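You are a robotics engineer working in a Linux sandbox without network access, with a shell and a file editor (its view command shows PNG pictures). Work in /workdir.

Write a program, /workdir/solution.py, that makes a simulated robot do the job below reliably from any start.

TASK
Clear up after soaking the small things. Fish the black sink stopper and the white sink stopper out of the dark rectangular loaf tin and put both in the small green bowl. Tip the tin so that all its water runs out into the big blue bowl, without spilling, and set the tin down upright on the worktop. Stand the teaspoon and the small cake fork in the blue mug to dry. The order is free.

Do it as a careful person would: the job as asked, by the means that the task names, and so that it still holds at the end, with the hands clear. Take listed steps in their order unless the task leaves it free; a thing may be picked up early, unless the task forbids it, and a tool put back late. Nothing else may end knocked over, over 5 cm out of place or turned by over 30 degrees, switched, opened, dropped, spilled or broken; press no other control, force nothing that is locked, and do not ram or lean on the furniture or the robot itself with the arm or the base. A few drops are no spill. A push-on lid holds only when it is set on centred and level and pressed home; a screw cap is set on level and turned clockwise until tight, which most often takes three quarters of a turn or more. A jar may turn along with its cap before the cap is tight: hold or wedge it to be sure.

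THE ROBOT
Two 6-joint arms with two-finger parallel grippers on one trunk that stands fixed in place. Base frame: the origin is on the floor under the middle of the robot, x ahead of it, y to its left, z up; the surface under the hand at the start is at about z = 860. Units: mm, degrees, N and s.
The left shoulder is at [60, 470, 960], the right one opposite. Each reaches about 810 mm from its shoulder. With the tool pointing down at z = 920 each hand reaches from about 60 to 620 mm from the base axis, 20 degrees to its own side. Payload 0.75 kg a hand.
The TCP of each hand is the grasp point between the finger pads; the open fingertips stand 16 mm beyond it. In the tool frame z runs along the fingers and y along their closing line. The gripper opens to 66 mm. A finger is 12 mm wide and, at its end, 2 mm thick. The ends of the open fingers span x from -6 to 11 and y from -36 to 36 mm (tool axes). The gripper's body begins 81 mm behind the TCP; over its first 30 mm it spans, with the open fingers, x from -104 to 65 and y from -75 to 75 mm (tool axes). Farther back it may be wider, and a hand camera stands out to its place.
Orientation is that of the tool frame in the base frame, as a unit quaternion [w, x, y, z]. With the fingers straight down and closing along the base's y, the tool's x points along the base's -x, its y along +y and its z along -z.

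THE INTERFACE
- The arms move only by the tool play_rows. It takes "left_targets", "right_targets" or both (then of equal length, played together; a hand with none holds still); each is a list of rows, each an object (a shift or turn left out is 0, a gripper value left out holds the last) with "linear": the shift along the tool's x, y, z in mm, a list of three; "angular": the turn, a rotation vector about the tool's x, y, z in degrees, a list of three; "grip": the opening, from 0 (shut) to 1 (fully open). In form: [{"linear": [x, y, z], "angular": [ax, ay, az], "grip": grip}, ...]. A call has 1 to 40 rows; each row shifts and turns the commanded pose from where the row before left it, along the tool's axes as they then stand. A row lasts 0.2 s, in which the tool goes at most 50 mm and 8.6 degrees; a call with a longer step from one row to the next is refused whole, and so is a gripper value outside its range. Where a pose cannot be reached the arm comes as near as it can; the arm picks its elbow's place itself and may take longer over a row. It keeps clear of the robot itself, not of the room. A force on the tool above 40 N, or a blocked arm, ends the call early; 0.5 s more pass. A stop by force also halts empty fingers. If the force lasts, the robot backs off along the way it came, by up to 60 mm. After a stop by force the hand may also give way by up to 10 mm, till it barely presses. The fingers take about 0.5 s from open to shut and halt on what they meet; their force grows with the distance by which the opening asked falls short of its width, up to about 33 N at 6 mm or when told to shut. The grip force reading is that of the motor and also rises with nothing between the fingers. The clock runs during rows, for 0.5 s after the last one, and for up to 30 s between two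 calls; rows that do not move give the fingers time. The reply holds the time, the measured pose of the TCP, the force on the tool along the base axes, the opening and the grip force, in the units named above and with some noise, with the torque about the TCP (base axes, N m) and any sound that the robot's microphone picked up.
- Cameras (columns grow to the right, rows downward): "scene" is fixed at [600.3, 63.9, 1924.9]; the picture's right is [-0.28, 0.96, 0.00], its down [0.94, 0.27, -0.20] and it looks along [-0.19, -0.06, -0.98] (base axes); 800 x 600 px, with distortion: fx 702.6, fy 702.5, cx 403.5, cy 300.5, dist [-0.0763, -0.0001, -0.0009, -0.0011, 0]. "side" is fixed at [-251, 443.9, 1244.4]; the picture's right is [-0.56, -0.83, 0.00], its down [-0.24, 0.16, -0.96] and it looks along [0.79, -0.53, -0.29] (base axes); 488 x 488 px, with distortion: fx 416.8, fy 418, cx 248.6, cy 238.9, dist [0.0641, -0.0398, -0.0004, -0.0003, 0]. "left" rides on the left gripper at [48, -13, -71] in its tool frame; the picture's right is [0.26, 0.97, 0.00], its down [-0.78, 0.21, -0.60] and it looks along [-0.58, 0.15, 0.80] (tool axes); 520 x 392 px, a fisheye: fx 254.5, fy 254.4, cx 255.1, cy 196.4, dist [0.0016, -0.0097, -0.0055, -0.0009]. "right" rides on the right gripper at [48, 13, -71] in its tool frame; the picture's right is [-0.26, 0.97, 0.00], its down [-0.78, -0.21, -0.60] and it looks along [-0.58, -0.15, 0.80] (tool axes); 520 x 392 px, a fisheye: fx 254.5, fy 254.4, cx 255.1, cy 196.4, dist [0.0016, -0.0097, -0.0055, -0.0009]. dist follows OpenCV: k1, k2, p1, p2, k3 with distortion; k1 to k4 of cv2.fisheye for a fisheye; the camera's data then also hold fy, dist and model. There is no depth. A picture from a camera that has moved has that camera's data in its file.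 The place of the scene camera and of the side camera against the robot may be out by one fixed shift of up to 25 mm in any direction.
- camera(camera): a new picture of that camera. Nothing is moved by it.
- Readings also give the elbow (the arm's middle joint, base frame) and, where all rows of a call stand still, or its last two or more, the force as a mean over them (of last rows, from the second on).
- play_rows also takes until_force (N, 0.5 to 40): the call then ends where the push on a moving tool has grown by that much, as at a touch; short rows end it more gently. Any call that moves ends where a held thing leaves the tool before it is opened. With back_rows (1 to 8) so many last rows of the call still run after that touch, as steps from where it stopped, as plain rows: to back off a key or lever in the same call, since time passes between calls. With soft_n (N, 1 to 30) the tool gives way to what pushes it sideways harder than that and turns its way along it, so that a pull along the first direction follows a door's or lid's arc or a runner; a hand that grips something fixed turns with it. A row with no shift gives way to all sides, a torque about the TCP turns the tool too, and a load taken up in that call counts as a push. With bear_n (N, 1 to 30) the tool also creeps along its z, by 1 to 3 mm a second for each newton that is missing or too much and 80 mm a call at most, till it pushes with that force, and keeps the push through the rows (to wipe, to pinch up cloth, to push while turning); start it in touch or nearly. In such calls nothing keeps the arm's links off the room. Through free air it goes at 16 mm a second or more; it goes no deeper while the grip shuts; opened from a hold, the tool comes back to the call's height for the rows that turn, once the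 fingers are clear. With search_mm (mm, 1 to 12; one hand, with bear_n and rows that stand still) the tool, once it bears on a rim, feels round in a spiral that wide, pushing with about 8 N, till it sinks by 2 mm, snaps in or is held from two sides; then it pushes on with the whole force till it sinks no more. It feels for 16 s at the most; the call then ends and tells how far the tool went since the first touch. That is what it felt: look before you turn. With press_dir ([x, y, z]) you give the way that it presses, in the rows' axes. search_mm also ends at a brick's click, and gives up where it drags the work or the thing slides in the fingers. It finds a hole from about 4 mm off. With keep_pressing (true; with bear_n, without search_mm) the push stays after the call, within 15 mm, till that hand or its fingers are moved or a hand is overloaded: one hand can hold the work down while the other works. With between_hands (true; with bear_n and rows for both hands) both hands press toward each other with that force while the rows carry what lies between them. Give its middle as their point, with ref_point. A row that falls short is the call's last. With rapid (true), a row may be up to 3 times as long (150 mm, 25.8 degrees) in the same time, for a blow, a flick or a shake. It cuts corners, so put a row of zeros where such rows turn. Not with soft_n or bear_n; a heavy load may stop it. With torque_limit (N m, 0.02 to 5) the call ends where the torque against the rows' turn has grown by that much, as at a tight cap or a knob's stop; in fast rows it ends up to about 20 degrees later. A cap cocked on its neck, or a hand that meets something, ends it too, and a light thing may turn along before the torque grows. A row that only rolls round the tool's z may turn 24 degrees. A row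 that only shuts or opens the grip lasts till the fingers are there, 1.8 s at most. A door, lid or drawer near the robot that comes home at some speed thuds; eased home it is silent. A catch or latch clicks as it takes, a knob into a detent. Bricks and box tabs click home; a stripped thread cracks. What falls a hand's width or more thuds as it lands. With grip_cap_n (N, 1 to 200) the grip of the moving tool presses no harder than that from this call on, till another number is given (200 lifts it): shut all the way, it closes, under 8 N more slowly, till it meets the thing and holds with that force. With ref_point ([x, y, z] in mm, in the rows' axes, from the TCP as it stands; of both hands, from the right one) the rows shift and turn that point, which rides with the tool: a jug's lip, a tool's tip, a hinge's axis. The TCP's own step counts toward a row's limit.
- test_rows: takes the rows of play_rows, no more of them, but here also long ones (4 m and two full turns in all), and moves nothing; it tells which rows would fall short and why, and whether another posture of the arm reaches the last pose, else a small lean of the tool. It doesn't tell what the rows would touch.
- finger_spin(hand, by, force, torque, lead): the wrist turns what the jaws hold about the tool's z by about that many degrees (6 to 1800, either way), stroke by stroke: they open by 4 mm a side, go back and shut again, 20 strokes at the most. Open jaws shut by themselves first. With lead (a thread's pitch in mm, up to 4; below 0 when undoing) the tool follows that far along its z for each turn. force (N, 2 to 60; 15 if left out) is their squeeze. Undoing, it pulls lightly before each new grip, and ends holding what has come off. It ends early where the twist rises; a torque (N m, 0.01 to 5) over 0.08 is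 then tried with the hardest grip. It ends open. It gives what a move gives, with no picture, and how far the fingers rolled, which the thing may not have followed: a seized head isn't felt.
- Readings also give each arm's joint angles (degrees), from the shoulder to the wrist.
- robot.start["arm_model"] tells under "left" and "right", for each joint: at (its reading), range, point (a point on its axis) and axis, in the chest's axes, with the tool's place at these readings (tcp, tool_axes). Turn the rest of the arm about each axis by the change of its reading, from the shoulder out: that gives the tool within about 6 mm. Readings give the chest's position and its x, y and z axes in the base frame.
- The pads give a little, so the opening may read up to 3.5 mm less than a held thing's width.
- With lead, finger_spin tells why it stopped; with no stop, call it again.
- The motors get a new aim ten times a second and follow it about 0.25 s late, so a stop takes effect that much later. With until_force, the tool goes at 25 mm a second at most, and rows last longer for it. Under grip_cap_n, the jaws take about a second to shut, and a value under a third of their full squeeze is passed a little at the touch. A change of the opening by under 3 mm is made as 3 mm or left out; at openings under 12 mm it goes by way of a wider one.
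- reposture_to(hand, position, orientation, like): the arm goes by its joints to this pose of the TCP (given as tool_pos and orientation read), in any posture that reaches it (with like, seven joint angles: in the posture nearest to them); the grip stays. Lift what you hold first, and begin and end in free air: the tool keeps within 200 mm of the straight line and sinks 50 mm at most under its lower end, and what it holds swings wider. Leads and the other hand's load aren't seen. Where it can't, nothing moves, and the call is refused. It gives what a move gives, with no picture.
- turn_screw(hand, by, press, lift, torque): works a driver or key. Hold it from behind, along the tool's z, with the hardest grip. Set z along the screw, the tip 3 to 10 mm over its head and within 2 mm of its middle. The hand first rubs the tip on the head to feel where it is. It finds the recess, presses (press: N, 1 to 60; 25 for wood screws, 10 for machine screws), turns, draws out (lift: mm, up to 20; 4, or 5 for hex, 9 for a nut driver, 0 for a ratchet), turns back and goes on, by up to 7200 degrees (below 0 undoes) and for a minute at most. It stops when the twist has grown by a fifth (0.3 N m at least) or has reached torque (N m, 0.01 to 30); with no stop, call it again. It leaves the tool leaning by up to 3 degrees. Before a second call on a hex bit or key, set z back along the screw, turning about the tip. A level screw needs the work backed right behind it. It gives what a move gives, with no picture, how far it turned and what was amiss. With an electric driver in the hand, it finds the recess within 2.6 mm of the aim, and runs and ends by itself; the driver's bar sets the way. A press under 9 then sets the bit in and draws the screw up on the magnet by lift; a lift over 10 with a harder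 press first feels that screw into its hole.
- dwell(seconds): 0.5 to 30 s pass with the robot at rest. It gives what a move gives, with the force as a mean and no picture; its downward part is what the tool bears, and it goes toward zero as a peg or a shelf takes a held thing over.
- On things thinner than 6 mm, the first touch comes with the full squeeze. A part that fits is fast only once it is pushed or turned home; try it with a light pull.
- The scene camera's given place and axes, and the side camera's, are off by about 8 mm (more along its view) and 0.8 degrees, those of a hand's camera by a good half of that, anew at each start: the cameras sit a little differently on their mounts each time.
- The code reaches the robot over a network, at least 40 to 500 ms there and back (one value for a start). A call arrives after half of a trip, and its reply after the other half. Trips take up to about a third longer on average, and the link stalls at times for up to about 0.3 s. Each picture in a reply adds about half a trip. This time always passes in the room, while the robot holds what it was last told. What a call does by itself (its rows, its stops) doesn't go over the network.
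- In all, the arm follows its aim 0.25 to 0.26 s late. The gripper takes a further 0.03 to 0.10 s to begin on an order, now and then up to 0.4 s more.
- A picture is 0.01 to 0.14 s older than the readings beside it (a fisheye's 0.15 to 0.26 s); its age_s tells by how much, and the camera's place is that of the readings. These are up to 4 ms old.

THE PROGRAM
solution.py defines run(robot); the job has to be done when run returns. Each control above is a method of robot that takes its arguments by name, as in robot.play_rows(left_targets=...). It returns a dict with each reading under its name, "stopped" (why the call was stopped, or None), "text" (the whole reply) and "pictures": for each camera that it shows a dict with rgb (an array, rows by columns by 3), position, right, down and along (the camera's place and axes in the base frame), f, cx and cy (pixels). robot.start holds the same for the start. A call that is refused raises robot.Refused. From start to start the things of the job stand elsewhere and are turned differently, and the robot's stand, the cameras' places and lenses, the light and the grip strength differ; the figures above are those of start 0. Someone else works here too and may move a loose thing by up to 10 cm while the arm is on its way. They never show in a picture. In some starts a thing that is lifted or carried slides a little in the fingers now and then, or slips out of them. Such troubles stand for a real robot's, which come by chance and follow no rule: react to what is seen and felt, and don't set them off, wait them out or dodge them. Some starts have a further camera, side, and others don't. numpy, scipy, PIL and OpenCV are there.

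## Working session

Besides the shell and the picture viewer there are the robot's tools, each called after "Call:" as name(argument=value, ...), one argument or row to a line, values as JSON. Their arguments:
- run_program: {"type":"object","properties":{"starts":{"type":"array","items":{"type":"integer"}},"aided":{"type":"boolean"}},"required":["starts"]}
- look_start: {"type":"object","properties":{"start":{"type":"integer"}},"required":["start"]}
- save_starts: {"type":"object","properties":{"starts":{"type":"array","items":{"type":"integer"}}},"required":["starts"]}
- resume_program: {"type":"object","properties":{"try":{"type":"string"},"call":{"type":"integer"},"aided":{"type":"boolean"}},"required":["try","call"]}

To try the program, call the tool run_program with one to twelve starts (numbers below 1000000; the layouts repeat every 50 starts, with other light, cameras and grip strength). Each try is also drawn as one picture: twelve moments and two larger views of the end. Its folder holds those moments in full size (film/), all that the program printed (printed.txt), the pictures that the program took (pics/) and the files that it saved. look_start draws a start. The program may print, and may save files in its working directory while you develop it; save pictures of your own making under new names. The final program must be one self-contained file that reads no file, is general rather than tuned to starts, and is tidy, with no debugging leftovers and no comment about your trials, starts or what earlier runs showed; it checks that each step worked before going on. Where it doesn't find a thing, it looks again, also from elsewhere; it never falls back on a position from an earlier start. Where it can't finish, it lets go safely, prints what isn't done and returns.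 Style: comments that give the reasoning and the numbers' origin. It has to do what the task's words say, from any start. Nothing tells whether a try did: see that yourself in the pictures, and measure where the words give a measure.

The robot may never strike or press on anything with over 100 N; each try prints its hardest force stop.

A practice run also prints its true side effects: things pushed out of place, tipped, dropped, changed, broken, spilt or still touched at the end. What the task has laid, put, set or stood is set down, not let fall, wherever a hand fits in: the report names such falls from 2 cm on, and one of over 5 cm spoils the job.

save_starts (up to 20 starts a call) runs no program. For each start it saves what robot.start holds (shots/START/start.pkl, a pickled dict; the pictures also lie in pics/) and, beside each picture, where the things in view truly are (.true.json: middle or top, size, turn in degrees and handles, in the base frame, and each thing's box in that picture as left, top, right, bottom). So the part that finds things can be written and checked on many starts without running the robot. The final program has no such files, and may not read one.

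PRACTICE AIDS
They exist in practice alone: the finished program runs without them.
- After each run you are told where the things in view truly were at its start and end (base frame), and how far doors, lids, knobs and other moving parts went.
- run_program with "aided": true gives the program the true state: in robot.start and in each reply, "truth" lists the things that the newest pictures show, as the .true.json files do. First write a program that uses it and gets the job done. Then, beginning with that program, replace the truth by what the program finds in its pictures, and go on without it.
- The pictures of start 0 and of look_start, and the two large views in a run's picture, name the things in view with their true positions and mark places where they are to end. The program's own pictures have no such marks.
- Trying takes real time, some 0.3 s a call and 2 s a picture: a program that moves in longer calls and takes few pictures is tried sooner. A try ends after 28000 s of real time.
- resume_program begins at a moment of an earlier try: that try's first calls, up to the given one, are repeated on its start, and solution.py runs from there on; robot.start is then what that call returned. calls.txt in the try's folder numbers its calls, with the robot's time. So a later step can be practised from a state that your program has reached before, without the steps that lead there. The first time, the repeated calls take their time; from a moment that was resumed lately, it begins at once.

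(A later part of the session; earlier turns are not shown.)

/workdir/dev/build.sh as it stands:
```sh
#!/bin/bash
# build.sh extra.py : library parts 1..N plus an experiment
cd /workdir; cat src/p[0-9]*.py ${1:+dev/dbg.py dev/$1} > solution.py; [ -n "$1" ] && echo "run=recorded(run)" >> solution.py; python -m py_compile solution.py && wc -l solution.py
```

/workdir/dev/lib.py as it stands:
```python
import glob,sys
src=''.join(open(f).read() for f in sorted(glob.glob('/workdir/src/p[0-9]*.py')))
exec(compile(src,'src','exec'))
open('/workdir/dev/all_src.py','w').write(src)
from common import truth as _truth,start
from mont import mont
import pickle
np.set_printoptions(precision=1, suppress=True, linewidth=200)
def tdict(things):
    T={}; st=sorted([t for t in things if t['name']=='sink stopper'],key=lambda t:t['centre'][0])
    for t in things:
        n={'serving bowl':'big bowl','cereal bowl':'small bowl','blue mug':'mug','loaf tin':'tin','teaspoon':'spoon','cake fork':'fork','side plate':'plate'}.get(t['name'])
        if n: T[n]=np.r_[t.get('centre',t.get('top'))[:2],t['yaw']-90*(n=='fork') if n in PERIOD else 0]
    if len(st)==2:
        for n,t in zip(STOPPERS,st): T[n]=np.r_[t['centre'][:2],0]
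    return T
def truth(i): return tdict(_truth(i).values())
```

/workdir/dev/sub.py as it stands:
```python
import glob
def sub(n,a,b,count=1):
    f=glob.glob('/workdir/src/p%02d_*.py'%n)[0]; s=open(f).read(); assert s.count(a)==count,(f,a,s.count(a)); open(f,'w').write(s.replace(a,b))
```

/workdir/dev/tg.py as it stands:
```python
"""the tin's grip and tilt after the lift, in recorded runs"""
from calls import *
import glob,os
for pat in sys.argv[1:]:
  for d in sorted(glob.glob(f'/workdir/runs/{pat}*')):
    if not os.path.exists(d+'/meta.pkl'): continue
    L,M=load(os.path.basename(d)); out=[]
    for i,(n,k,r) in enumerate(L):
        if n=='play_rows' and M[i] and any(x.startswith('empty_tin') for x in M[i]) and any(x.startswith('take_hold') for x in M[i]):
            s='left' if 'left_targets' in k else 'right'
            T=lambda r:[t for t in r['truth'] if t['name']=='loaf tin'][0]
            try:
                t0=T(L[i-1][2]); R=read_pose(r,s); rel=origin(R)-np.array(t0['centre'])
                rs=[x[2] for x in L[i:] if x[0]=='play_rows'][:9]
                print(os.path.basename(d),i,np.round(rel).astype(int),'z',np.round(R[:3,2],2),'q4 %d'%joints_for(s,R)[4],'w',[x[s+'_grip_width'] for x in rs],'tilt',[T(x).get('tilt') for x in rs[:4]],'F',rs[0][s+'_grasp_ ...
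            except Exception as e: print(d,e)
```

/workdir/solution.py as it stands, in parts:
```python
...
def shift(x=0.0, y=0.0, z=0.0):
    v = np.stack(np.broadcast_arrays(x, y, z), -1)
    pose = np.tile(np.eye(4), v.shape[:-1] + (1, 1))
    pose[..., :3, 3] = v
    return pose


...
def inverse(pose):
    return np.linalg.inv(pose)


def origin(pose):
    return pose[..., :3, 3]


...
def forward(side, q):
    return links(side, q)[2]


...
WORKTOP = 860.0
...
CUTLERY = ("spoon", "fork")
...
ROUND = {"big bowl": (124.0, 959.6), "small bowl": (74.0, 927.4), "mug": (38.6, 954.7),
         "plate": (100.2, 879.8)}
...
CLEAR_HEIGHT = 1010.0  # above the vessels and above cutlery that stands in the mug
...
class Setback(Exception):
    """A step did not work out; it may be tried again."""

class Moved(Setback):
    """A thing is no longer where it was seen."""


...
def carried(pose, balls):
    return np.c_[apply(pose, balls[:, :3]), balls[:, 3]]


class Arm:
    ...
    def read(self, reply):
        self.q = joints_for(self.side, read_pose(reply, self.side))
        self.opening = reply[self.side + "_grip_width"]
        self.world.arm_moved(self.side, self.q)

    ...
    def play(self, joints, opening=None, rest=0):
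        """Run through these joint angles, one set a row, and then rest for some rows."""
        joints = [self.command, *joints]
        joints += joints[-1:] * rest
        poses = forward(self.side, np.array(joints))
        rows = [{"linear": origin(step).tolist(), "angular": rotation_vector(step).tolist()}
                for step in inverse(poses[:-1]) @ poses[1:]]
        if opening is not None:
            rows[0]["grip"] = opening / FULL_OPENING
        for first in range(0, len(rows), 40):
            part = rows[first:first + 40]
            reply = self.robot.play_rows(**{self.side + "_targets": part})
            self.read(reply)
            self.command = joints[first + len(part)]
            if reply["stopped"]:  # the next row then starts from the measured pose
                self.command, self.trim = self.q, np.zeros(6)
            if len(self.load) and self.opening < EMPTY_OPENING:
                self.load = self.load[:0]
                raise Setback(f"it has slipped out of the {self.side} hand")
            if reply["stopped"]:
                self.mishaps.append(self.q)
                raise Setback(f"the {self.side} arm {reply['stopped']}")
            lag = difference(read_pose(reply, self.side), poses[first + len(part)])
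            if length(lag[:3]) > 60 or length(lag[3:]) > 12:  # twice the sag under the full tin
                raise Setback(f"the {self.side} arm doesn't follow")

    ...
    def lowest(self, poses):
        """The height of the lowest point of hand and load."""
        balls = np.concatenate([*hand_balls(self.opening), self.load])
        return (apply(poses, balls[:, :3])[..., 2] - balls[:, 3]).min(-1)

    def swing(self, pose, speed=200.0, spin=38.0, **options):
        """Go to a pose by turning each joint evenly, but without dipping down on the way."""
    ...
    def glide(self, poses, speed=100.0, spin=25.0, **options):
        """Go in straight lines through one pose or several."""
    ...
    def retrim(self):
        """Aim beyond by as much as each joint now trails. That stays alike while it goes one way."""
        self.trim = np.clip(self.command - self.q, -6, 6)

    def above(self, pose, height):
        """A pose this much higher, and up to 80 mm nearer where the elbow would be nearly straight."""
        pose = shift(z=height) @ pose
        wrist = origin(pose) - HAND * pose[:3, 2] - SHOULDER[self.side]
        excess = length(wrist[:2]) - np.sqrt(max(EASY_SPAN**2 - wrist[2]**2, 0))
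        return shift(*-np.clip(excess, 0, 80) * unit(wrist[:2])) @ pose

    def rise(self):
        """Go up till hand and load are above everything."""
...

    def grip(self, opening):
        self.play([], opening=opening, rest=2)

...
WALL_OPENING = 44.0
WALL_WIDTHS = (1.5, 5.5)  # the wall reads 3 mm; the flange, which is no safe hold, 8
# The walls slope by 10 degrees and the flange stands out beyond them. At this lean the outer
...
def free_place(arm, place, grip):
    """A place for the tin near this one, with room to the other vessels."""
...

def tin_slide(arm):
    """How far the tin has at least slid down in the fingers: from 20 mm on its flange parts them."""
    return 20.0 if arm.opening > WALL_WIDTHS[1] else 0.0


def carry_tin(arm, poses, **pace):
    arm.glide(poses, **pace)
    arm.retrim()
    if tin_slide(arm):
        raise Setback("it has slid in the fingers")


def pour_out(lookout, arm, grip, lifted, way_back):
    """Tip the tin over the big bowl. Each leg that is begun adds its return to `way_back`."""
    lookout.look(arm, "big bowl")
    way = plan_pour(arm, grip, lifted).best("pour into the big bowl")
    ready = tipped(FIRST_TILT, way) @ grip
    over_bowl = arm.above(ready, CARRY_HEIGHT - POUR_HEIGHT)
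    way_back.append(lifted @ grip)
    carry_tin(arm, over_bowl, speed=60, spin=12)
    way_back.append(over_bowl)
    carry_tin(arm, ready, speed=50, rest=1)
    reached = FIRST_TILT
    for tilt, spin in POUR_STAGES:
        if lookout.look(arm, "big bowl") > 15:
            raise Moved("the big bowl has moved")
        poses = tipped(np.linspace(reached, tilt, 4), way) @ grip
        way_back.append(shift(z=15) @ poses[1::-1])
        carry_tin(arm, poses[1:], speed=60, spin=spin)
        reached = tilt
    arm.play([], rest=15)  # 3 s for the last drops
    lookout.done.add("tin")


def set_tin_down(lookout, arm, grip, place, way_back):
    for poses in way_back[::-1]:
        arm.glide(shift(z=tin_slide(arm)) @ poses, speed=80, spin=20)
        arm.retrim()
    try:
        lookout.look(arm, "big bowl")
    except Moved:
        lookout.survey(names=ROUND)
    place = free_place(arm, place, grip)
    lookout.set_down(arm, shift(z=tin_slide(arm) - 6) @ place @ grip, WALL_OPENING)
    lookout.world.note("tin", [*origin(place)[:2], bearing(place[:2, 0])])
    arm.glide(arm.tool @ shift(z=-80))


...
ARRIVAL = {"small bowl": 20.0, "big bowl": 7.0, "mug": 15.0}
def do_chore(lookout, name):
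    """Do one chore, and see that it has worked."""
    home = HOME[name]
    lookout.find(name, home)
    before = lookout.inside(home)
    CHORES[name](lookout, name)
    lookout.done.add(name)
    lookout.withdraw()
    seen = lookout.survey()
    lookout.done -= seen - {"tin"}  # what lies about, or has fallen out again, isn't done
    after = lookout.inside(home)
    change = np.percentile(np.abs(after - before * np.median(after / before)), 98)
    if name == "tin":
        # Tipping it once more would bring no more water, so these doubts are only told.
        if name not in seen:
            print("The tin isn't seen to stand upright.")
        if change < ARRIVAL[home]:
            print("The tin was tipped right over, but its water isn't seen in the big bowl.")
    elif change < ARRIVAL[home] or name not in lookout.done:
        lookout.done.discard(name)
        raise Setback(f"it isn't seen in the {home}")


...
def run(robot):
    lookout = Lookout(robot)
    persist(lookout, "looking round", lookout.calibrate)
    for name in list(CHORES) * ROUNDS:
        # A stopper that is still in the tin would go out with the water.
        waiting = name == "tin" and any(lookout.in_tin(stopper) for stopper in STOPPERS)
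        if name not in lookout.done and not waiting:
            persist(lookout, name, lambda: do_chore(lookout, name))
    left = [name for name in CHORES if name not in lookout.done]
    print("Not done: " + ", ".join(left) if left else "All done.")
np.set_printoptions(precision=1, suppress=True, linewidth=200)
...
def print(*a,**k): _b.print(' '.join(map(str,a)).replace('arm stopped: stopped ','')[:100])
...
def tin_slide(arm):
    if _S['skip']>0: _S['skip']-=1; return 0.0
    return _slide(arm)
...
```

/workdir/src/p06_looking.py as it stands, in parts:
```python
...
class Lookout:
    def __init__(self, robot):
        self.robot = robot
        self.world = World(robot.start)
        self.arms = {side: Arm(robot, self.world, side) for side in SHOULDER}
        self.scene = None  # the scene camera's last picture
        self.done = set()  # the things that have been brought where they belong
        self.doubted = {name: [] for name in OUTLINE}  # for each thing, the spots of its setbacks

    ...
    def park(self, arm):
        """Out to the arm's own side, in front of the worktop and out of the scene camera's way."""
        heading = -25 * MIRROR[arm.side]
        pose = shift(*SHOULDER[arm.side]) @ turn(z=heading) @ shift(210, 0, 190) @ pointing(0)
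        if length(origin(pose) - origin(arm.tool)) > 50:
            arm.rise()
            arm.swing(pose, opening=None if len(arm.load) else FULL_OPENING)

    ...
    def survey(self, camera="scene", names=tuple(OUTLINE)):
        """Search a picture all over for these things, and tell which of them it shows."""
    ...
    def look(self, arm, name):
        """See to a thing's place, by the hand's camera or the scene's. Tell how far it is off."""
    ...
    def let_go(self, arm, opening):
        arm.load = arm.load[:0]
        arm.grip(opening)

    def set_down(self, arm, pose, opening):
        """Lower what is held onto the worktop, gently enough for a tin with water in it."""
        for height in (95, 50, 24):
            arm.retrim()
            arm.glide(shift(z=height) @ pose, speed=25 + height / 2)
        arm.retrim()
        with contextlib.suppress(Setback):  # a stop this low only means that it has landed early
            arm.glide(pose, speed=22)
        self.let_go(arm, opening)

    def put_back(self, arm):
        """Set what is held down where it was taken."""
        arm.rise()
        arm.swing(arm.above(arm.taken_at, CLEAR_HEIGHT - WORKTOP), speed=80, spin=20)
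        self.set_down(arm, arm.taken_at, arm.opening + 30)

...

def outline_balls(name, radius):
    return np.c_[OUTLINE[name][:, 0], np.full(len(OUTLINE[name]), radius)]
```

Call:
run_program(
  starts=[52,51,56],
  aided=true,
)

```text
start 52: the program ran to its end; ended at 441 s after 232 calls; force stops 0; side effects: none; picture: runs/030_start52/film.png
truly, at the start (base frame, mm): sink stopper middle [480.0, 280.0, 877.0], turned -90.0 degrees; cereal bowl middle [360.0, 89.0, 894.0], turned -94.0 degrees; sink stopper middle [580.0, 280.0, 877.0], turned -90.0 degrees; loaf tin middle [530.0, 280.0, 895.0], turned 0.0 degrees; serving bowl middle [595.0, 70.0, 910.0], turned -90.0 degrees; dark worktop top [660.0, 50.0, 860.0], turned -90.0 degrees; teaspoon middle [390.0, -276.0, 867.0], turned 128.0 degrees; blue mug top [550.0, -110.0, 867.0], turned 0.0 degrees; cake fork middle [490.0, -339.0, 863.0], turned 0.0 degrees; tumbler middle [430.0, -700.0, 906.0], turned -90.0 degrees; kitchen scale tare button middle [524.0, -735.0, 879.0], slid to -0.0 (shut 0.0, open 2.0)
truly, at the end (base frame, mm): sink stopper middle [376.0, 100.0, 885.0], turned -97.0 degrees; cereal bowl middle [360.0, 89.0, 894.0], turned -94.0 degrees; sink stopper middle [343.0, 76.0, 889.0], turned -171.0 degrees; loaf tin middle [543.0, 295.0, 895.0], turned -2.0 degrees; serving bowl middle [595.0, 70.0, 910.0], turned -90.0 degrees; dark worktop top [660.0, 50.0, 860.0], turned -90.0 degrees; teaspoon middle [390.0, -276.0, 867.0], turned 128.0 degrees; blue mug top [550.0, -110.0, 867.0], turned 0.0 degrees; cake fork middle [490.0, -339.0, 863.0], turned 0.0 degrees; tumbler middle [430.0, -700.0, 906.0], turned -90.0 degrees; kitchen scale tare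 button middle [524.0, -735.0, 879.0], slid to -0.0 (shut 0.0, open 2.0)
truly, parts that move: kitchen scale tare button slides from 0 (shut) to 2 (open) mm: -0 at the start, -0 to -0 on the way, -0 at the end; toaster browning dial turns from 0 (shut) to 250 (open) degrees: 100 at the start, 100 to 100 on the way, 100 at the end; right base cupboard door turns from 0 (shut) to 108 (open) degrees: 0 at the start, 0 to 0 on the way, 0 at the end; toaster lever slides from 0 (shut) to 76 (open) mm: -0 at the start, -0 to -0 on the way, -0 at the end; toaster cancel button slides from 0 (shut) to 2 (open) mm: -0 at the start, -0 to -0 on the way, -0 at the end; kettle lid turns from 0 (shut) to 82 (open) degrees: -0 at the start, -0 to -0 on the way, -0 at the end
shallow 8.8 4
tin: it has slid in the fingers
tin: it has slid in the fingers
tin: it has slid in the fingers
All done.

start 51: the program ran to its end; ended at 318 s after 164 calls; force stops 0; side effects: none; picture: runs/030_start51/film.png
truly, at the start (base frame, mm): sink stopper middle [480.0, 330.0, 877.0], turned -90.0 degrees; cereal bowl middle [360.0, 137.0, 894.0], turned 113.0 degrees; sink stopper middle [580.0, 330.0, 877.0], turned -90.0 degrees; loaf tin middle [530.0, 330.0, 895.0], turned 0.0 degrees; serving bowl middle [595.0, 120.0, 910.0], turned -90.0 degrees; dark worktop top [660.0, 100.0, 860.0], turned -90.0 degrees; teaspoon middle [385.0, -170.0, 867.0], turned 161.0 degrees; blue mug top [550.0, -60.0, 867.0], turned 0.0 degrees; cake fork middle [490.0, -289.0, 863.0], turned 0.0 degrees; tumbler middle [430.0, -650.0, 906.0], turned -90.0 degrees; kitchen scale tare button middle [524.0, -685.0, 879.0], slid to -0.0 (shut 0.0, open 2.0)
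truly, at the end (base frame, mm): sink stopper middle [374.0, 149.0, 884.0], turned -137.0 degrees; cereal bowl middle [360.0, 137.0, 894.0], turned 113.0 degrees; sink stopper middle [340.0, 124.0, 889.0], turned -178.0 degrees; loaf tin middle [535.0, 344.0, 895.0], turned -1.0 degrees; serving bowl middle [595.0, 120.0, 910.0], turned -90.0 degrees; dark worktop top [660.0, 100.0, 860.0], turned -90.0 degrees; teaspoon middle [385.0, -170.0, 867.0], turned 161.0 degrees; blue mug top [550.0, -60.0, 867.0], turned 0.0 degrees; cake fork middle [490.0, -289.0, 863.0], turned 0.0 degrees; tumbler middle [430.0, -650.0, 906.0], turned -90.0 degrees; kitchen scale tare button middle [524.0, -685.0, 879.0], slid to -0.0 (shut 0.0, open 2.0)
truly, parts that move: kitchen scale tare button slides from 0 (shut) to 2 (open) mm: -0 at the start, -0 to -0 on the way, -0 at the end; toaster browning dial turns from 0 (shut) to 250 (open) degrees: 100 at the start, 100 to 100 on the way, 100 at the end; right base cupboard door turns from 0 (shut) to 108 (open) degrees: 0 at the start, 0 to 0 on the way, 0 at the end; toaster cancel button slides from 0 (shut) to 2 (open) mm: -0 at the start, -0 to -0 on the way, -0 at the end; toaster lever slides from 0 (shut) to 76 (open) mm: -0 at the start, -0 to -0 on the way, -0 at the end; kettle lid turns from 0 (shut) to 82 (open) degrees: -0 at the start, -0 to -0 on the way, -0 at the end
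shallow 8.8 2
tin: it has slid in the fingers
All done.

start 56: the program ran to its end; ended at 513 s after 267 calls; force stops 9, the hardest at 44 N; side effects: spilled 94 ml or g; something was spilt; picture: runs/030_start56/film.png
truly, at the start (base frame, mm): sink stopper middle [480.0, 380.0, 877.0], turned -90.0 degrees; cereal bowl middle [400.0, 170.0, 894.0], turned -90.0 degrees; sink stopper middle [580.0, 380.0, 877.0], turned -90.0 degrees; loaf tin middle [530.0, 380.0, 895.0], turned 0.0 degrees; serving bowl middle [595.0, 170.0, 910.0], turned -90.0 degrees; dark worktop top [660.0, 150.0, 860.0], turned -90.0 degrees; teaspoon middle [393.0, -160.0, 867.0], turned 158.0 degrees; blue mug top [410.0, -14.0, 867.0], turned 106.0 degrees; cake fork middle [490.0, -239.0, 863.0], turned 0.0 degrees; tumbler middle [430.0, -600.0, 906.0], turned -90.0 degrees; kitchen scale tare button middle [524.0, -635.0, 879.0], slid to -0.0 (shut 0.0, open 2.0); mug middle [405.0, 3.0, 907.0], turned 106.0 degrees; kitchen scale middle [610.0, -580.0, 869.0], turned -90.0 degrees
truly, at the end (base frame, mm): sink stopper middle [413.0, 183.0, 884.0], turned -132.0 degrees; cereal bowl middle [400.0, 169.0, 894.0], turned -91.0 degrees; sink stopper middle [385.0, 153.0, 889.0], turned 179.0 degrees; loaf tin middle [305.0, 368.0, 895.0], turned 25.0 degrees; serving bowl middle [591.0, 145.0, 910.0], turned -75.0 degrees; dark worktop top [660.0, 150.0, 860.0], turned -90.0 degrees; teaspoon middle [393.0, -160.0, 867.0], turned 158.0 degrees; blue mug top [410.0, -14.0, 867.0], turned 106.0 degrees; cake fork middle [490.0, -239.0, 863.0], turned 0.0 degrees; tumbler middle [430.0, -600.0, 906.0], turned -90.0 degrees; kitchen scale tare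 button middle [524.0, -635.0, 879.0], slid to -0.0 (shut 0.0, open 2.0)
truly, parts that move: kitchen scale tare button slides from 0 (shut) to 2 (open) mm: -0 at the start, -0 to -0 on the way, -0 at the end; toaster browning dial turns from 0 (shut) to 250 (open) degrees: 100 at the start, 100 to 100 on the way, 100 at the end; right base cupboard door turns from 0 (shut) to 108 (open) degrees: 0 at the start, 0 to 0 on the way, 0 at the end; toaster lever slides from 0 (shut) to 76 (open) mm: -0 at the start, -0 to -0 on the way, -0 at the end; toaster cancel button slides from 0 (shut) to 2 (open) mm: -0 at the start, -0 to -0 on the way, -0 at the end; kettle switch turns from 0 (shut) to 14 (open) degrees: 0 at the start, 0 to 0 on the way, 0 at the end; kettle lid turns from 0 (shut) to 82 (open) degrees: -0 at the start, -0 to -0 on the way, -0 at the end
shallow 8.5 2
tin: it has slid in the fingers
tin: the left arm stopped in row 8 (left hand): the force on the tool passed its limit at 40 N (the 
While withdrawing: the left arm stopped in row 7 (left hand): the force on the tool passed its limit
While withdrawing: the left arm stopped in row 7 (left hand): the force on the tool passed its limit
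While withdrawing: the left arm stopped in row 7 (left hand): the force on the tool passed its limit
While withdrawing: the left arm stopped in row 7 (left hand): the force on the tool passed its limit
tin: no camera finds the tin
While withdrawing: the left arm stopped in row 8 (left hand): the force on the tool passed its limit
While withdrawing: the left arm stopped in row 7 (left hand): the force on the tool passed its limit
While withdrawing: the left arm stopped in row 7 (left hand): the force on the tool passed its limit
While withdrawing: the left arm stopped in row 7 (left hand): the force on the tool passed its limit
tin: it has slipped out of the left hand
The tin isn't seen to stand upright.
The tin was tipped right over, but its water isn't seen in the big bowl.
All done.
```

```bash
cd /workdir/dev; python tg.py 030; f() { python calls.py $1 $2 $3 'loaf' | cut -c1-210 | sed 's/do_chore:[0-9]*>//; s/_run:[0-9]*>//; s/empty_tin>//'; }; f 030_start56 118 165; echo; f 030_start52 108 175 | grep -v close_in
```

```text
030_start51 92 [-3 60 37] z [ 0.2 -0.2 -1. ] q4 57 w [8.8, 7.8, 7.8, 7.8, 7.8, 7.8, 7.8, 8.2, 8.2] tilt [0, 18, 19, 9] F 33.1 33.0
030_start51 124 [ 2 53  3] z [ 0.2 -0.2 -1. ] q4 54 w [3.1, 3.1, 3.1, 3.1, 3.1, 3.1, 3.1, 3.1, 3.1] tilt [2, 2, 2, 12] F 33.3 33.2
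030_start52 99 [-11  57  37] z [ 0.3 -0.2 -0.9] q4 43 w [8.8, 8.1, 7.9, 7.9, 7.9, 7.9, 7.9, 7.9, 8.2] tilt [0, 14, 18, 8] F 22.1 22.1
030_start52 137 [-3 48  1] z [ 0.3 -0.2 -0.9] q4 40 w [3.4, 5.0, 8.4, 8.2, 8.2, 8.2, 7.5, 44.4, 44.4] tilt [1, 3, 19, 19] F 22.1 21.6
030_start52 165 [-4 50  0] z [ 0.3 -0.2 -0.9] q4 41 w [3.3, 6.1, 6.1, 6.1, 6.1, 6.1, 44.2, 44.2, 44.2] tilt [1, 6, 7, 9] F 22.4 22.1
030_start52 192 [-1 52  4] z [ 0.3 -0.2 -0.9] q4 41 w [3.4, 3.4, 3.4, 3.4, 3.4, 3.4, 3.4, 3.4, 3.4] tilt [1, 3, 2, 14] F 21.8 22.3
030_start56 93 [-3 62 35] z [ 0.2 -0.2 -1. ] q4 60 w [8.5, 7.8, 7.8, 7.8, 7.8, 7.8, 7.8, 7.8, 7.8] tilt [0, 15, 16, 7] F 28.1 28.1
030_start56 125 [ 0 52  2] z [ 0.2 -0.2 -1. ] q4 55 w [3.3, 10.4, 3.7, 3.7, 3.7, 3.7, 3.7, 3.7, 3.7] tilt [2, 11, 76, 76] F 28.3 28.0
030_start56 227 [-21  47   3] z [ 0.3 -0.1 -1. ] q4 41 w [3.3, 3.3, 3.3, 3.3, 3.3, 3.3, 3.3, 3.3, 3.3] tilt [2, 1, 2, 13] F 27.6 27.6
119 close_in>glide t222 n6 [533,442,913] lag [0,-1,5,0,0,0] q [-2,21,92,16,59,-7] w 43.7 F [4,1,7] [535 385 895] y0 t0 
122 close_in>glide t224 n6 [534,437,898] lag [0,-2,4,0,0,0] q [-2,22,93,17,56,-7] w 43.7 F [0,2,5] [535 385 895] y0 t0 
125 _th>take_hold>grip t226 n2 [535,437,897] lag [0,-2,3,0,0,0] q [-2,22,93,17,56,-7] w 3.3 F [8,2,9] [535 384 896] y0 t2 
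126 carry_tin>glide t229 n12 [532,442,954] lag [-3,-2,-25,-1,3,0] q [-3,20,85,15,70,-4] w 10.4 F [0,0,-13] [528 387 903] y1 t11 
129 set_tin_d>set_down>glide t232 n7 [534,452,1006] lag [-1,0,-27,-1,4,0] q [-4,16,80,15,75,-3] w 3.7 F [1,1,-14] [531 465 925] y1 t76 
130 set_tin_d>set_down>glide t234 n8 [539,450,997] lag [1,0,7,-1,0,1] q [-4,15,85,16,68,-5] w 3.7 F [13,3,16] [536 462 915] y0 t76 
131 set_tin_d>set_down>glide t236 n12 [540,449,997] lag [7,-1,66,-2,-6,2] q [-4,14,86,16,65,-5] w 3.7 F [-4,0,-2] [538 462 915] y0 t76 stopped in row 8 (left hand): the force on the tool
132 withdraw:1086>put_back>rise>glide t238 n8 [539,450,1078] lag [-1,1,-10,0,1,0] q [-3,14,71,14,81,0] w 3.7 F [-13,0,-14] [536 462 996] y-1 t75 
133 withdraw:1086>put_back>swing t240 n6 [534,439,1051] lag [-1,3,3,0,0,0] q [-2,15,73,14,81,0] w 3.7 F [2,1,4] [525 453 970] y-1 t75 
134 withdraw:1086>put_back>set_down>glide t243 n8 [535,436,996] lag [1,2,8,0,-1,0] q [-2,16,82,15,71,-2] w 3.7 F [4,1,10] [531 450 915] y-1 t76 
135 withdraw:1086>put_back>set_down>glide t245 n8 [540,434,997] lag [7,-1,57,-1,-5,1] q [-2,15,85,16,66,-3] w 3.7 F [-4,0,-2] [538 446 915] y0 t76 stopped in row 7 (left hand): the force on the tool passed its 
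136 withdraw:1086>put_back>rise>glide t247 n8 [539,434,1080] lag [-1,1,-6,0,1,0] q [-2,15,69,14,83,2] w 3.7 F [-18,1,-14] [536 447 999] y0 t75 
137 withdraw:1086>put_back>swing t249 n6 [533,437,1050] lag [-2,0,3,0,0,0] q [-2,16,73,14,82,1] w 3.7 F [3,0,4] [524 450 969] y-1 t76 
138 withdraw:1086>put_back>set_down>glide t251 n8 [536,437,996] lag [0,0,7,0,0,0] q [-2,16,82,15,72,-2] w 3.7 F [11,1,12] [532 450 915] y-1 t76 
139 withdraw:1086>put_back>set_down>glide t253 n8 [539,436,997] lag [5,-1,56,-1,-5,1] q [-2,14,86,16,66,-3] w 3.7 F [-9,-1,-4] [536 449 915] y0 t76 stopped in row 7 (left hand): the force on the tool passed its
140 withdraw:1086>put_back>rise>glide t255 n8 [538,436,1079] lag [-1,0,-7,0,1,0] q [-2,14,70,15,83,1] w 3.7 F [-17,0,-14] [534 448 998] y-1 t75 
141 withdraw:1086>put_back>swing t257 n6 [534,438,1052] lag [0,1,4,0,0,0] q [-2,16,72,14,82,1] w 3.7 F [-2,1,-1] [526 451 971] y-1 t75 
142 withdraw:1086>put_back>set_down>glide t259 n8 [534,437,996] lag [1,1,8,0,0,0] q [-2,16,82,14,72,-2] w 3.7 F [11,1,13] [531 450 915] y-1 t76 
143 withdraw:1086>put_back>set_down>glide t261 n8 [540,435,997] lag [7,-1,57,-1,-5,1] q [-2,14,86,16,66,-4] w 4.1 F [-8,0,-3] [538 447 915] y-1 t76 stopped in row 7 (left hand): the force on the tool passed its
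144 withdraw:1086>put_back>rise>glide t263 n8 [539,435,1081] lag [-1,1,-5,0,1,0] q [-2,14,69,15,83,1] w 3.7 F [-20,-1,-15] [535 447 999] y-1 t75 
145 withdraw:1086>put_back>swing t265 n6 [535,437,1051] lag [1,0,3,0,0,0] q [-2,16,72,14,82,1] w 3.7 F [1,1,2] [526 450 970] y-1 t75 
146 withdraw:1086>put_back>set_down>glide t267 n8 [534,438,996] lag [1,2,7,0,0,0] q [-2,16,82,14,72,-2] w 3.7 F [4,1,10] [530 451 915] y-1 t76 
147 withdraw:1086>put_back>set_down>glide t269 n8 [539,435,997] lag [6,0,57,-1,-5,1] q [-2,14,86,16,66,-3] w 4.1 F [-4,-1,-2] [536 448 915] y0 t76 stopped in row 7 (left hand): the force on the tool passed its 
149 find>outlooks>swing t276 n12 [344,272,1127] lag [3,-4,-7,1,1,0] q [37,-14,95,-3,80,8] w 3.7 F [14,-8,4] [ 361  303 1050] y-31 t90 
151 find>outlooks>swing t280 n9 [395,414,1132] lag [-3,0,-1,0,0,0] q [2,-9,88,12,92,-54] w 3.7 F [-12,0,-13] [ 419  435 1055] y-60 t89 
153 find>outlooks>swing t284 n12 [217,169,1130] lag [-3,0,-2,1,0,0] q [71,-8,87,-14,94,63] w 3.7 F [-3,8,-9] [ 218  206 1055] y-8 t89 
155 find>outlooks>swing t288 n12 [256,188,1123] lag [0,-3,-10,2,1,0] q [54,-17,99,2,75,-4] w 3.7 F [8,-13,6] [ 287  204 1046] y-61 t89 
157 find>outlooks>swing t292 n11 [371,322,1130] lag [-2,0,0,0,0,0] q [25,5,71,0,113,0] w 3.7 F [-15,8,-16] [ 352  368 1064] y-29 t88 
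159 find>outlooks>swing t296 n11 [409,471,1126] lag [4,-2,-7,0,2,0] q [3,-14,94,-5,80,13] w 3.7 F [17,-2,6] [ 403  503 1049] y8 t89 
161 find>park>swing t299 n8 [257,567,1151] lag [3,3,-1,0,0,0] q [-26,-24,96,0,107,0] w 3.7 F [12,4,6] [ 221  583 1080] y24 t88 
162 find>outlooks>swing t302 n12 [323,-274,1127] lag [-5,-1,-2,-1,0,0] q [34,-17,97,5,82,2] w 65.9 F [-9,-6,-8] [ 220  583 1079] y24 t88 
164 find>outlooks>swing t306 n9 [388,-405,1134] lag [-2,0,-1,0,0,0] q [0,-9,88,20,94,-60] w 65.9 F [-11,2,-9] [ 219  583 1079] y24 t88 

108 pour_out>carry_tin>glide t207 n14 [433,54,1048] lag [-1,2,-4,1,0,0] q [41,25,62,22,71,42] w 7.9 F [-20,16,-12] [ 442   -1 1010] y4 t8 
109 set_tin_d>glide t209 n7 [435,54,1075] lag [0,3,-6,1,1,0] q [45,25,55,10,76,46] w 7.9 F [-4,4,-4] [ 450    5 1029] y4 t9 
110 set_tin_d>glide t211 n5 [431,57,1102] lag [1,2,-7,0,1,0] q [45,25,50,9,80,47] w 7.9 F [-20,20,-20] [ 447    8 1056] y4 t10 
111 set_tin_d>glide t216 n23 [531,345,1070] lag [2,1,-22,0,3,0] q [11,11,76,9,73,9] w 8.2 F [21,-5,2] [ 552  303 1015] y4 t23 
114 set_tin_d>set_down>glide t219 n8 [528,346,1009] lag [0,2,-23,0,3,0] q [11,10,89,10,59,6] w 8.2 F [22,-4,-1] [551 304 955] y4 t24 
115 set_tin_d>set_down>glide t221 n8 [529,346,981] lag [0,2,-6,0,1,0] q [12,10,95,10,50,5] w 8.1 F [10,0,5] [552 302 929] y3 t23 
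116 set_tin_d>set_down>glide t224 n9 [527,344,949] lag [-1,1,5,-1,0,0] q [12,13,99,12,45,3] w 8.2 F [2,1,7] [537 292 903] y0 t10 
117 set_tin_d>set_down>glide t226 n11 [530,342,924] lag [3,-3,15,-2,-2,1] q [12,15,101,13,41,2] w 7.5 F [3,0,17] [536 285 895] y-2 t0 
118 set_tin_d>set_down>let_go>grip t228 n2 [527,343,914] lag [0,-1,4,-1,0,0] q [12,16,101,13,42,1] w 44.4 F [3,1,6] [536 285 895] y-2 t0 
119 set_tin_d>glide t230 n7 [500,362,965] lag [-3,-1,-18,0,2,0] q [10,8,101,12,52,2] w 44.4 F [0,-1,-10] [536 285 895] y-2 t0 
120 withdraw:1087>park>rise>glide t232 n9 [500,364,1066] lag [1,-1,-17,-1,2,-1] q [9,5,86,10,70,6] w 44.4 F [0,-1,-10] [536 285 895] y-2 t0 
121 withdraw:1087>park>swing t235 n12 [258,568,1148] lag [3,3,-5,-2,0,0] q [-26,-24,97,0,106,-4] w 66.0 F [10,4,8] [536 285 895] y-2 t0 
123 size_up>swing t244 n14 [462,293,1111] lag [-4,4,0,0,0,0] q [19,11,68,11,93,17] w 66.0 F [-16,7,-8] [536 285 895] y-2 t0 
137 _th>take_hold>grip t260 n2 [533,333,896] lag [-4,0,-2,0,1,-1] q [13,19,99,13,41,1] w 3.4 F [-15,4,1] [537 283 896] y-2 t1 
138 carry_tin>glide t263 n12 [530,344,952] lag [-5,-1,-28,0,3,-1] q [11,16,93,12,54,2] w 5.0 F [3,-6,-22] [533 291 942] y-2 t3 
139 carry_tin>glide t267 n16 [535,348,1064] lag [2,1,-30,0,4,-1] q [11,11,78,9,70,7] w 8.4 F [3,-1,-14] [ 541  303 1009] y1 t19 
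142 set_tin_d>set_down>glide t270 n7 [535,349,1019] lag [-1,0,-19,0,3,0] q [11,11,87,11,60,4] w 8.2 F [19,-4,0] [542 304 965] y1 t19 
143 set_tin_d>set_down>glide t273 n9 [535,349,982] lag [-3,0,-2,0,1,-1] q [11,12,94,12,51,1] w 8.2 F [2,-2,3] [543 304 928] y0 t20 
144 set_tin_d>set_down>glide t275 n9 [537,349,944] lag [-1,0,5,-1,0,0] q [10,15,96,13,47,1] w 8.2 F [2,1,8] [537 296 901] y-3 t8 
145 set_tin_d>set_down>glide t278 n10 [538,348,925] lag [3,-2,15,-1,-2,1] q [10,16,98,14,43,-1] w 7.5 F [2,2,14] [536 291 895] y-3 t0 
146 set_tin_d>set_down>let_go>grip t279 n2 [535,348,913] lag [-1,-2,4,-1,0,0] q [11,17,99,14,43,-2] w 44.4 F [3,0,6] [536 291 895] y-3 t0 
147 set_tin_d>glide t281 n7 [509,366,964] lag [-3,-2,-19,-1,2,0] q [8,10,98,13,54,-2] w 44.4 F [0,0,-10] [536 291 895] y-3 t0 
148 withdraw:1087>park>rise>glide t284 n9 [508,371,1066] lag [1,0,-19,0,2,0] q [8,7,83,11,72,4] w 44.4 F [-1,0,-10] [536 291 895] y-3 t0 
149 withdraw:1087>park>swing t287 n12 [258,569,1148] lag [3,4,-5,-2,0,0] q [-27,-24,97,0,106,-4] w 66.0 F [10,4,8] [536 291 895] y-3 t0 
151 size_up>swing t295 n14 [464,298,1110] lag [-2,3,-1,0,0,0] q [18,11,68,11,93,15] w 66.0 F [-17,7,-13] [536 291 895] y-3 t0 
165 _th>take_hold>grip t312 n2 [532,341,895] lag [-4,0,-1,0,0,0] q [12,19,99,14,41,-2] w 3.3 F [-16,3,0] [537 291 896] y-3 t1 
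166 carry_tin>glide t315 n12 [530,350,950] lag [-6,-1,-30,0,4,0] q [10,16,93,13,54,0] w 6.1 F [0,-1,-16] [532 297 918] y-2 t6 
169 set_tin_d>set_down>glide t318 n8 [536,352,1010] lag [-2,1,-30,0,4,-1] q [10,12,87,11,60,3] w 6.1 F [0,-1,-15] [540 300 978] y-2 t7 
170 set_tin_d>set_down>glide t320 n8 [539,350,987] lag [-2,2,-7,0,1,0] q [10,12,93,11,52,1] w 6.1 F [9,-1,2] [544 297 955] y-2 t9 
171 set_tin_d>set_down>glide t323 n10 [535,348,943] lag [-3,0,-1,0,0,0] q [11,15,97,13,47,-1] w 6.1 F [3,-1,3] [539 295 911] y-2 t7 
172 set_tin_d>set_down>glide t326 n10 [539,348,922] lag [0,-1,7,-1,0,0] q [10,17,98,15,44,-2] w 6.1 F [0,1,8] [539 292 896] y-3 t1 
173 set_tin_d>set_down>let_go>grip t327 n2 [538,347,918] lag [-1,-2,3,-1,0,0] q [10,17,98,15,43,-3] w 44.2 F [0,1,6] [539 292 895] y-3 t0 
174 set_tin_d>glide t330 n8 [513,367,975] lag [-4,-2,-18,-1,2,0] q [8,10,97,14,54,-2] w 44.2 F [1,0,-9] [539 292 895] y-3 t0 
175 withdraw:1087>park>rise>glide t332 n8 [514,370,1065] lag [0,0,-19,-1,2,0] q [8,7,84,12,70,2] w 44.2 F [0,-1,-9] [539 292 895] y-3 t0 
```

```bash
cd /workdir/dev; python - <<'EOF'
from sub import sub
sub(5,'''class Moved(Setback):''','''class Stopped(Setback):
    """The arm was stopped by force."""


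class Moved(Setback):''')
sub(5,'''                raise Setback(f"the {self.side} arm {reply['stopped']}")''','''                raise Stopped(f"the {self.side} arm {reply['stopped']}")''')
sub(5,'''    def grip(self, opening):''','''    def lower(self, pose):
        """Lower the load till it stands, at `pose` or, if it has slid in the fingers, before that."""
        with contextlib.suppress(Stopped):
            for height in (95, 55, 35, 20, 7, -6):
                if height < origin(self.tool)[2] - origin(pose)[2]:
                    self.retrim()
                    self.glide(shift(z=height) @ pose, speed=25 + height / 2)
                    # In free air a sinking hand trails by 8 mm at the most.
                    if np.diff(origin(forward(self.side, np.array([self.command, self.q])))[:, 2]) > 12:
                        return

    def grip(self, opening):''')
s=open('/workdir/src/p06_looking.py').read()
a=s.index('    def set_down'); b=s.index('def outline_balls')
s=s[:a]+'''    def put_back(self, arm, at_once):
        """Set what is held down where it was taken, or at once, on what lies below it."""
        if at_once:
            arm.lower(shift(z=WORKTOP - arm.lowest(arm.tool)) @ arm.tool)
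        else:
            arm.rise()  # gently enough for a tin with water in it
            arm.swing(arm.above(arm.taken_at, CLEAR_HEIGHT - WORKTOP), speed=80, spin=20)
            arm.lower(arm.taken_at)
        self.let_go(arm, arm.opening + 30)

    def withdraw(self):
        """Put down what the hands still hold and take them away, starting anew after a stop."""
        for arm in self.arms.values():
            for attempt in range(5):
                try:
                    if len(arm.load):
                        self.put_back(arm, at_once=attempt >= 3)
                    self.park(arm)
                    break
                except (Setback, self.robot.Refused) as setback:
                    print(f"While withdrawing: {setback}")


'''+s[b:]
open('/workdir/src/p06_looking.py','w').write(s)
sub(8,"WALL_WIDTHS = (1.5, 5.5)  # the wall reads 3 mm; the flange, which is no safe hold, 8","# The wall reads 3 to 4 mm. When the tin slides down, its flange parts the fingers further.\nWALL_WIDTHS = (1.5, 4.6)")
sub(8,'''def tin_slide(arm):
    """How far the tin has at least slid down in the fingers: from 20 mm on its flange parts them."""
    return 20.0 if arm.opening > WALL_WIDTHS[1] else 0.0
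''','''def has_slid(arm):
    return arm.opening > WALL_WIDTHS[1]
''')
sub(8,"    if tin_slide(arm):\n","    if has_slid(arm):\n")
sub(8,"shift(z=tin_slide(arm)) @ poses","shift(z=20 * has_slid(arm)) @ poses")
sub(8,'''    try:
        lookout.look(arm, "big bowl")
    except Moved:
        lookout.survey(names=ROUND)
    place = free_place(arm, place, grip)
    lookout.set_down(arm, shift(z=tin_slide(arm) - 6) @ place @ grip, WALL_OPENING)
''','''    if way_back:
        try:
            lookout.look(arm, "big bowl")
        except Moved:
            lookout.survey(names=ROUND)
        place = free_place(arm, place, grip)
    arm.lower(place @ grip)
    lookout.let_go(arm, WALL_OPENING)
''')
sub(10,'''    if name == "tin":
        # Tipping it once more would bring no more water, so these doubts are only told.
        if name not in seen:
            print("The tin isn't seen to stand upright.")
        if change < ARRIVAL[home]:
            print("The tin was tipped right over, but its water isn't seen in the big bowl.")
    elif''','''    if name == "tin":
        if change < ARRIVAL[home]:  # tipping it once more would bring no more water
            lookout.faults.append("the tin was tipped right over, but no water is seen in the big bowl")
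    elif''')
sub(10,'''    left = [name for name in CHORES if name not in lookout.done]
    print("Not done: " + ", ".join(left) if left else "All done.")''','''    faults = lookout.faults + [f"the {name} isn't cleared" for name in CHORES if name not in lookout.done]
    if "tin" not in lookout.survey():
        faults.append("the tin isn't seen to stand upright")
    print("Not done: " + "; ".join(faults) if faults else "All done.")''')
sub(6,'''        self.doubted =''','''        self.faults = []  # what has gone wrong for good
        self.doubted =''')
EOF
cat > e9.py <<'EOF'
# take the tin too high once, as if it had slid, and feel that only at a later leg
_take=Lookout.take_hold; _S={'n':0,'skip':0}
def _th(s,arm,name,widths,balls):
    if name=='tin' and _S['n']==0:
        k=int(s.world.known['tin'][1]+20)//50%3; d=[40,25,25][k]
        _S['n']=1; t=arm.tool; arm.glide(shift(z=12)@t@shift(z=-d)); arm.retrim(); arm.glide(t@shift(z=-d))
        _take(s,arm,name,(0,20),balls); arm.load=carried(inverse(t)@s.world[name],balls); arm.taken_at=t
        _S['skip']=[0,2,5][k]; print('shallow',d,arm.opening,_S['skip'])
    else: _take(s,arm,name,widths,balls)
Lookout.take_hold=_th
_slide=has_slid
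def has_slid(arm):
    if _S['skip']>0: _S['skip']-=1; return False
    return _slide(arm)
CHORES={k:v for k,v in CHORES.items() if k not in CUTLERY}
EOF
./build.sh e9.py; cp ../solution.py s031.py
```

```text
1486 solution.py
```

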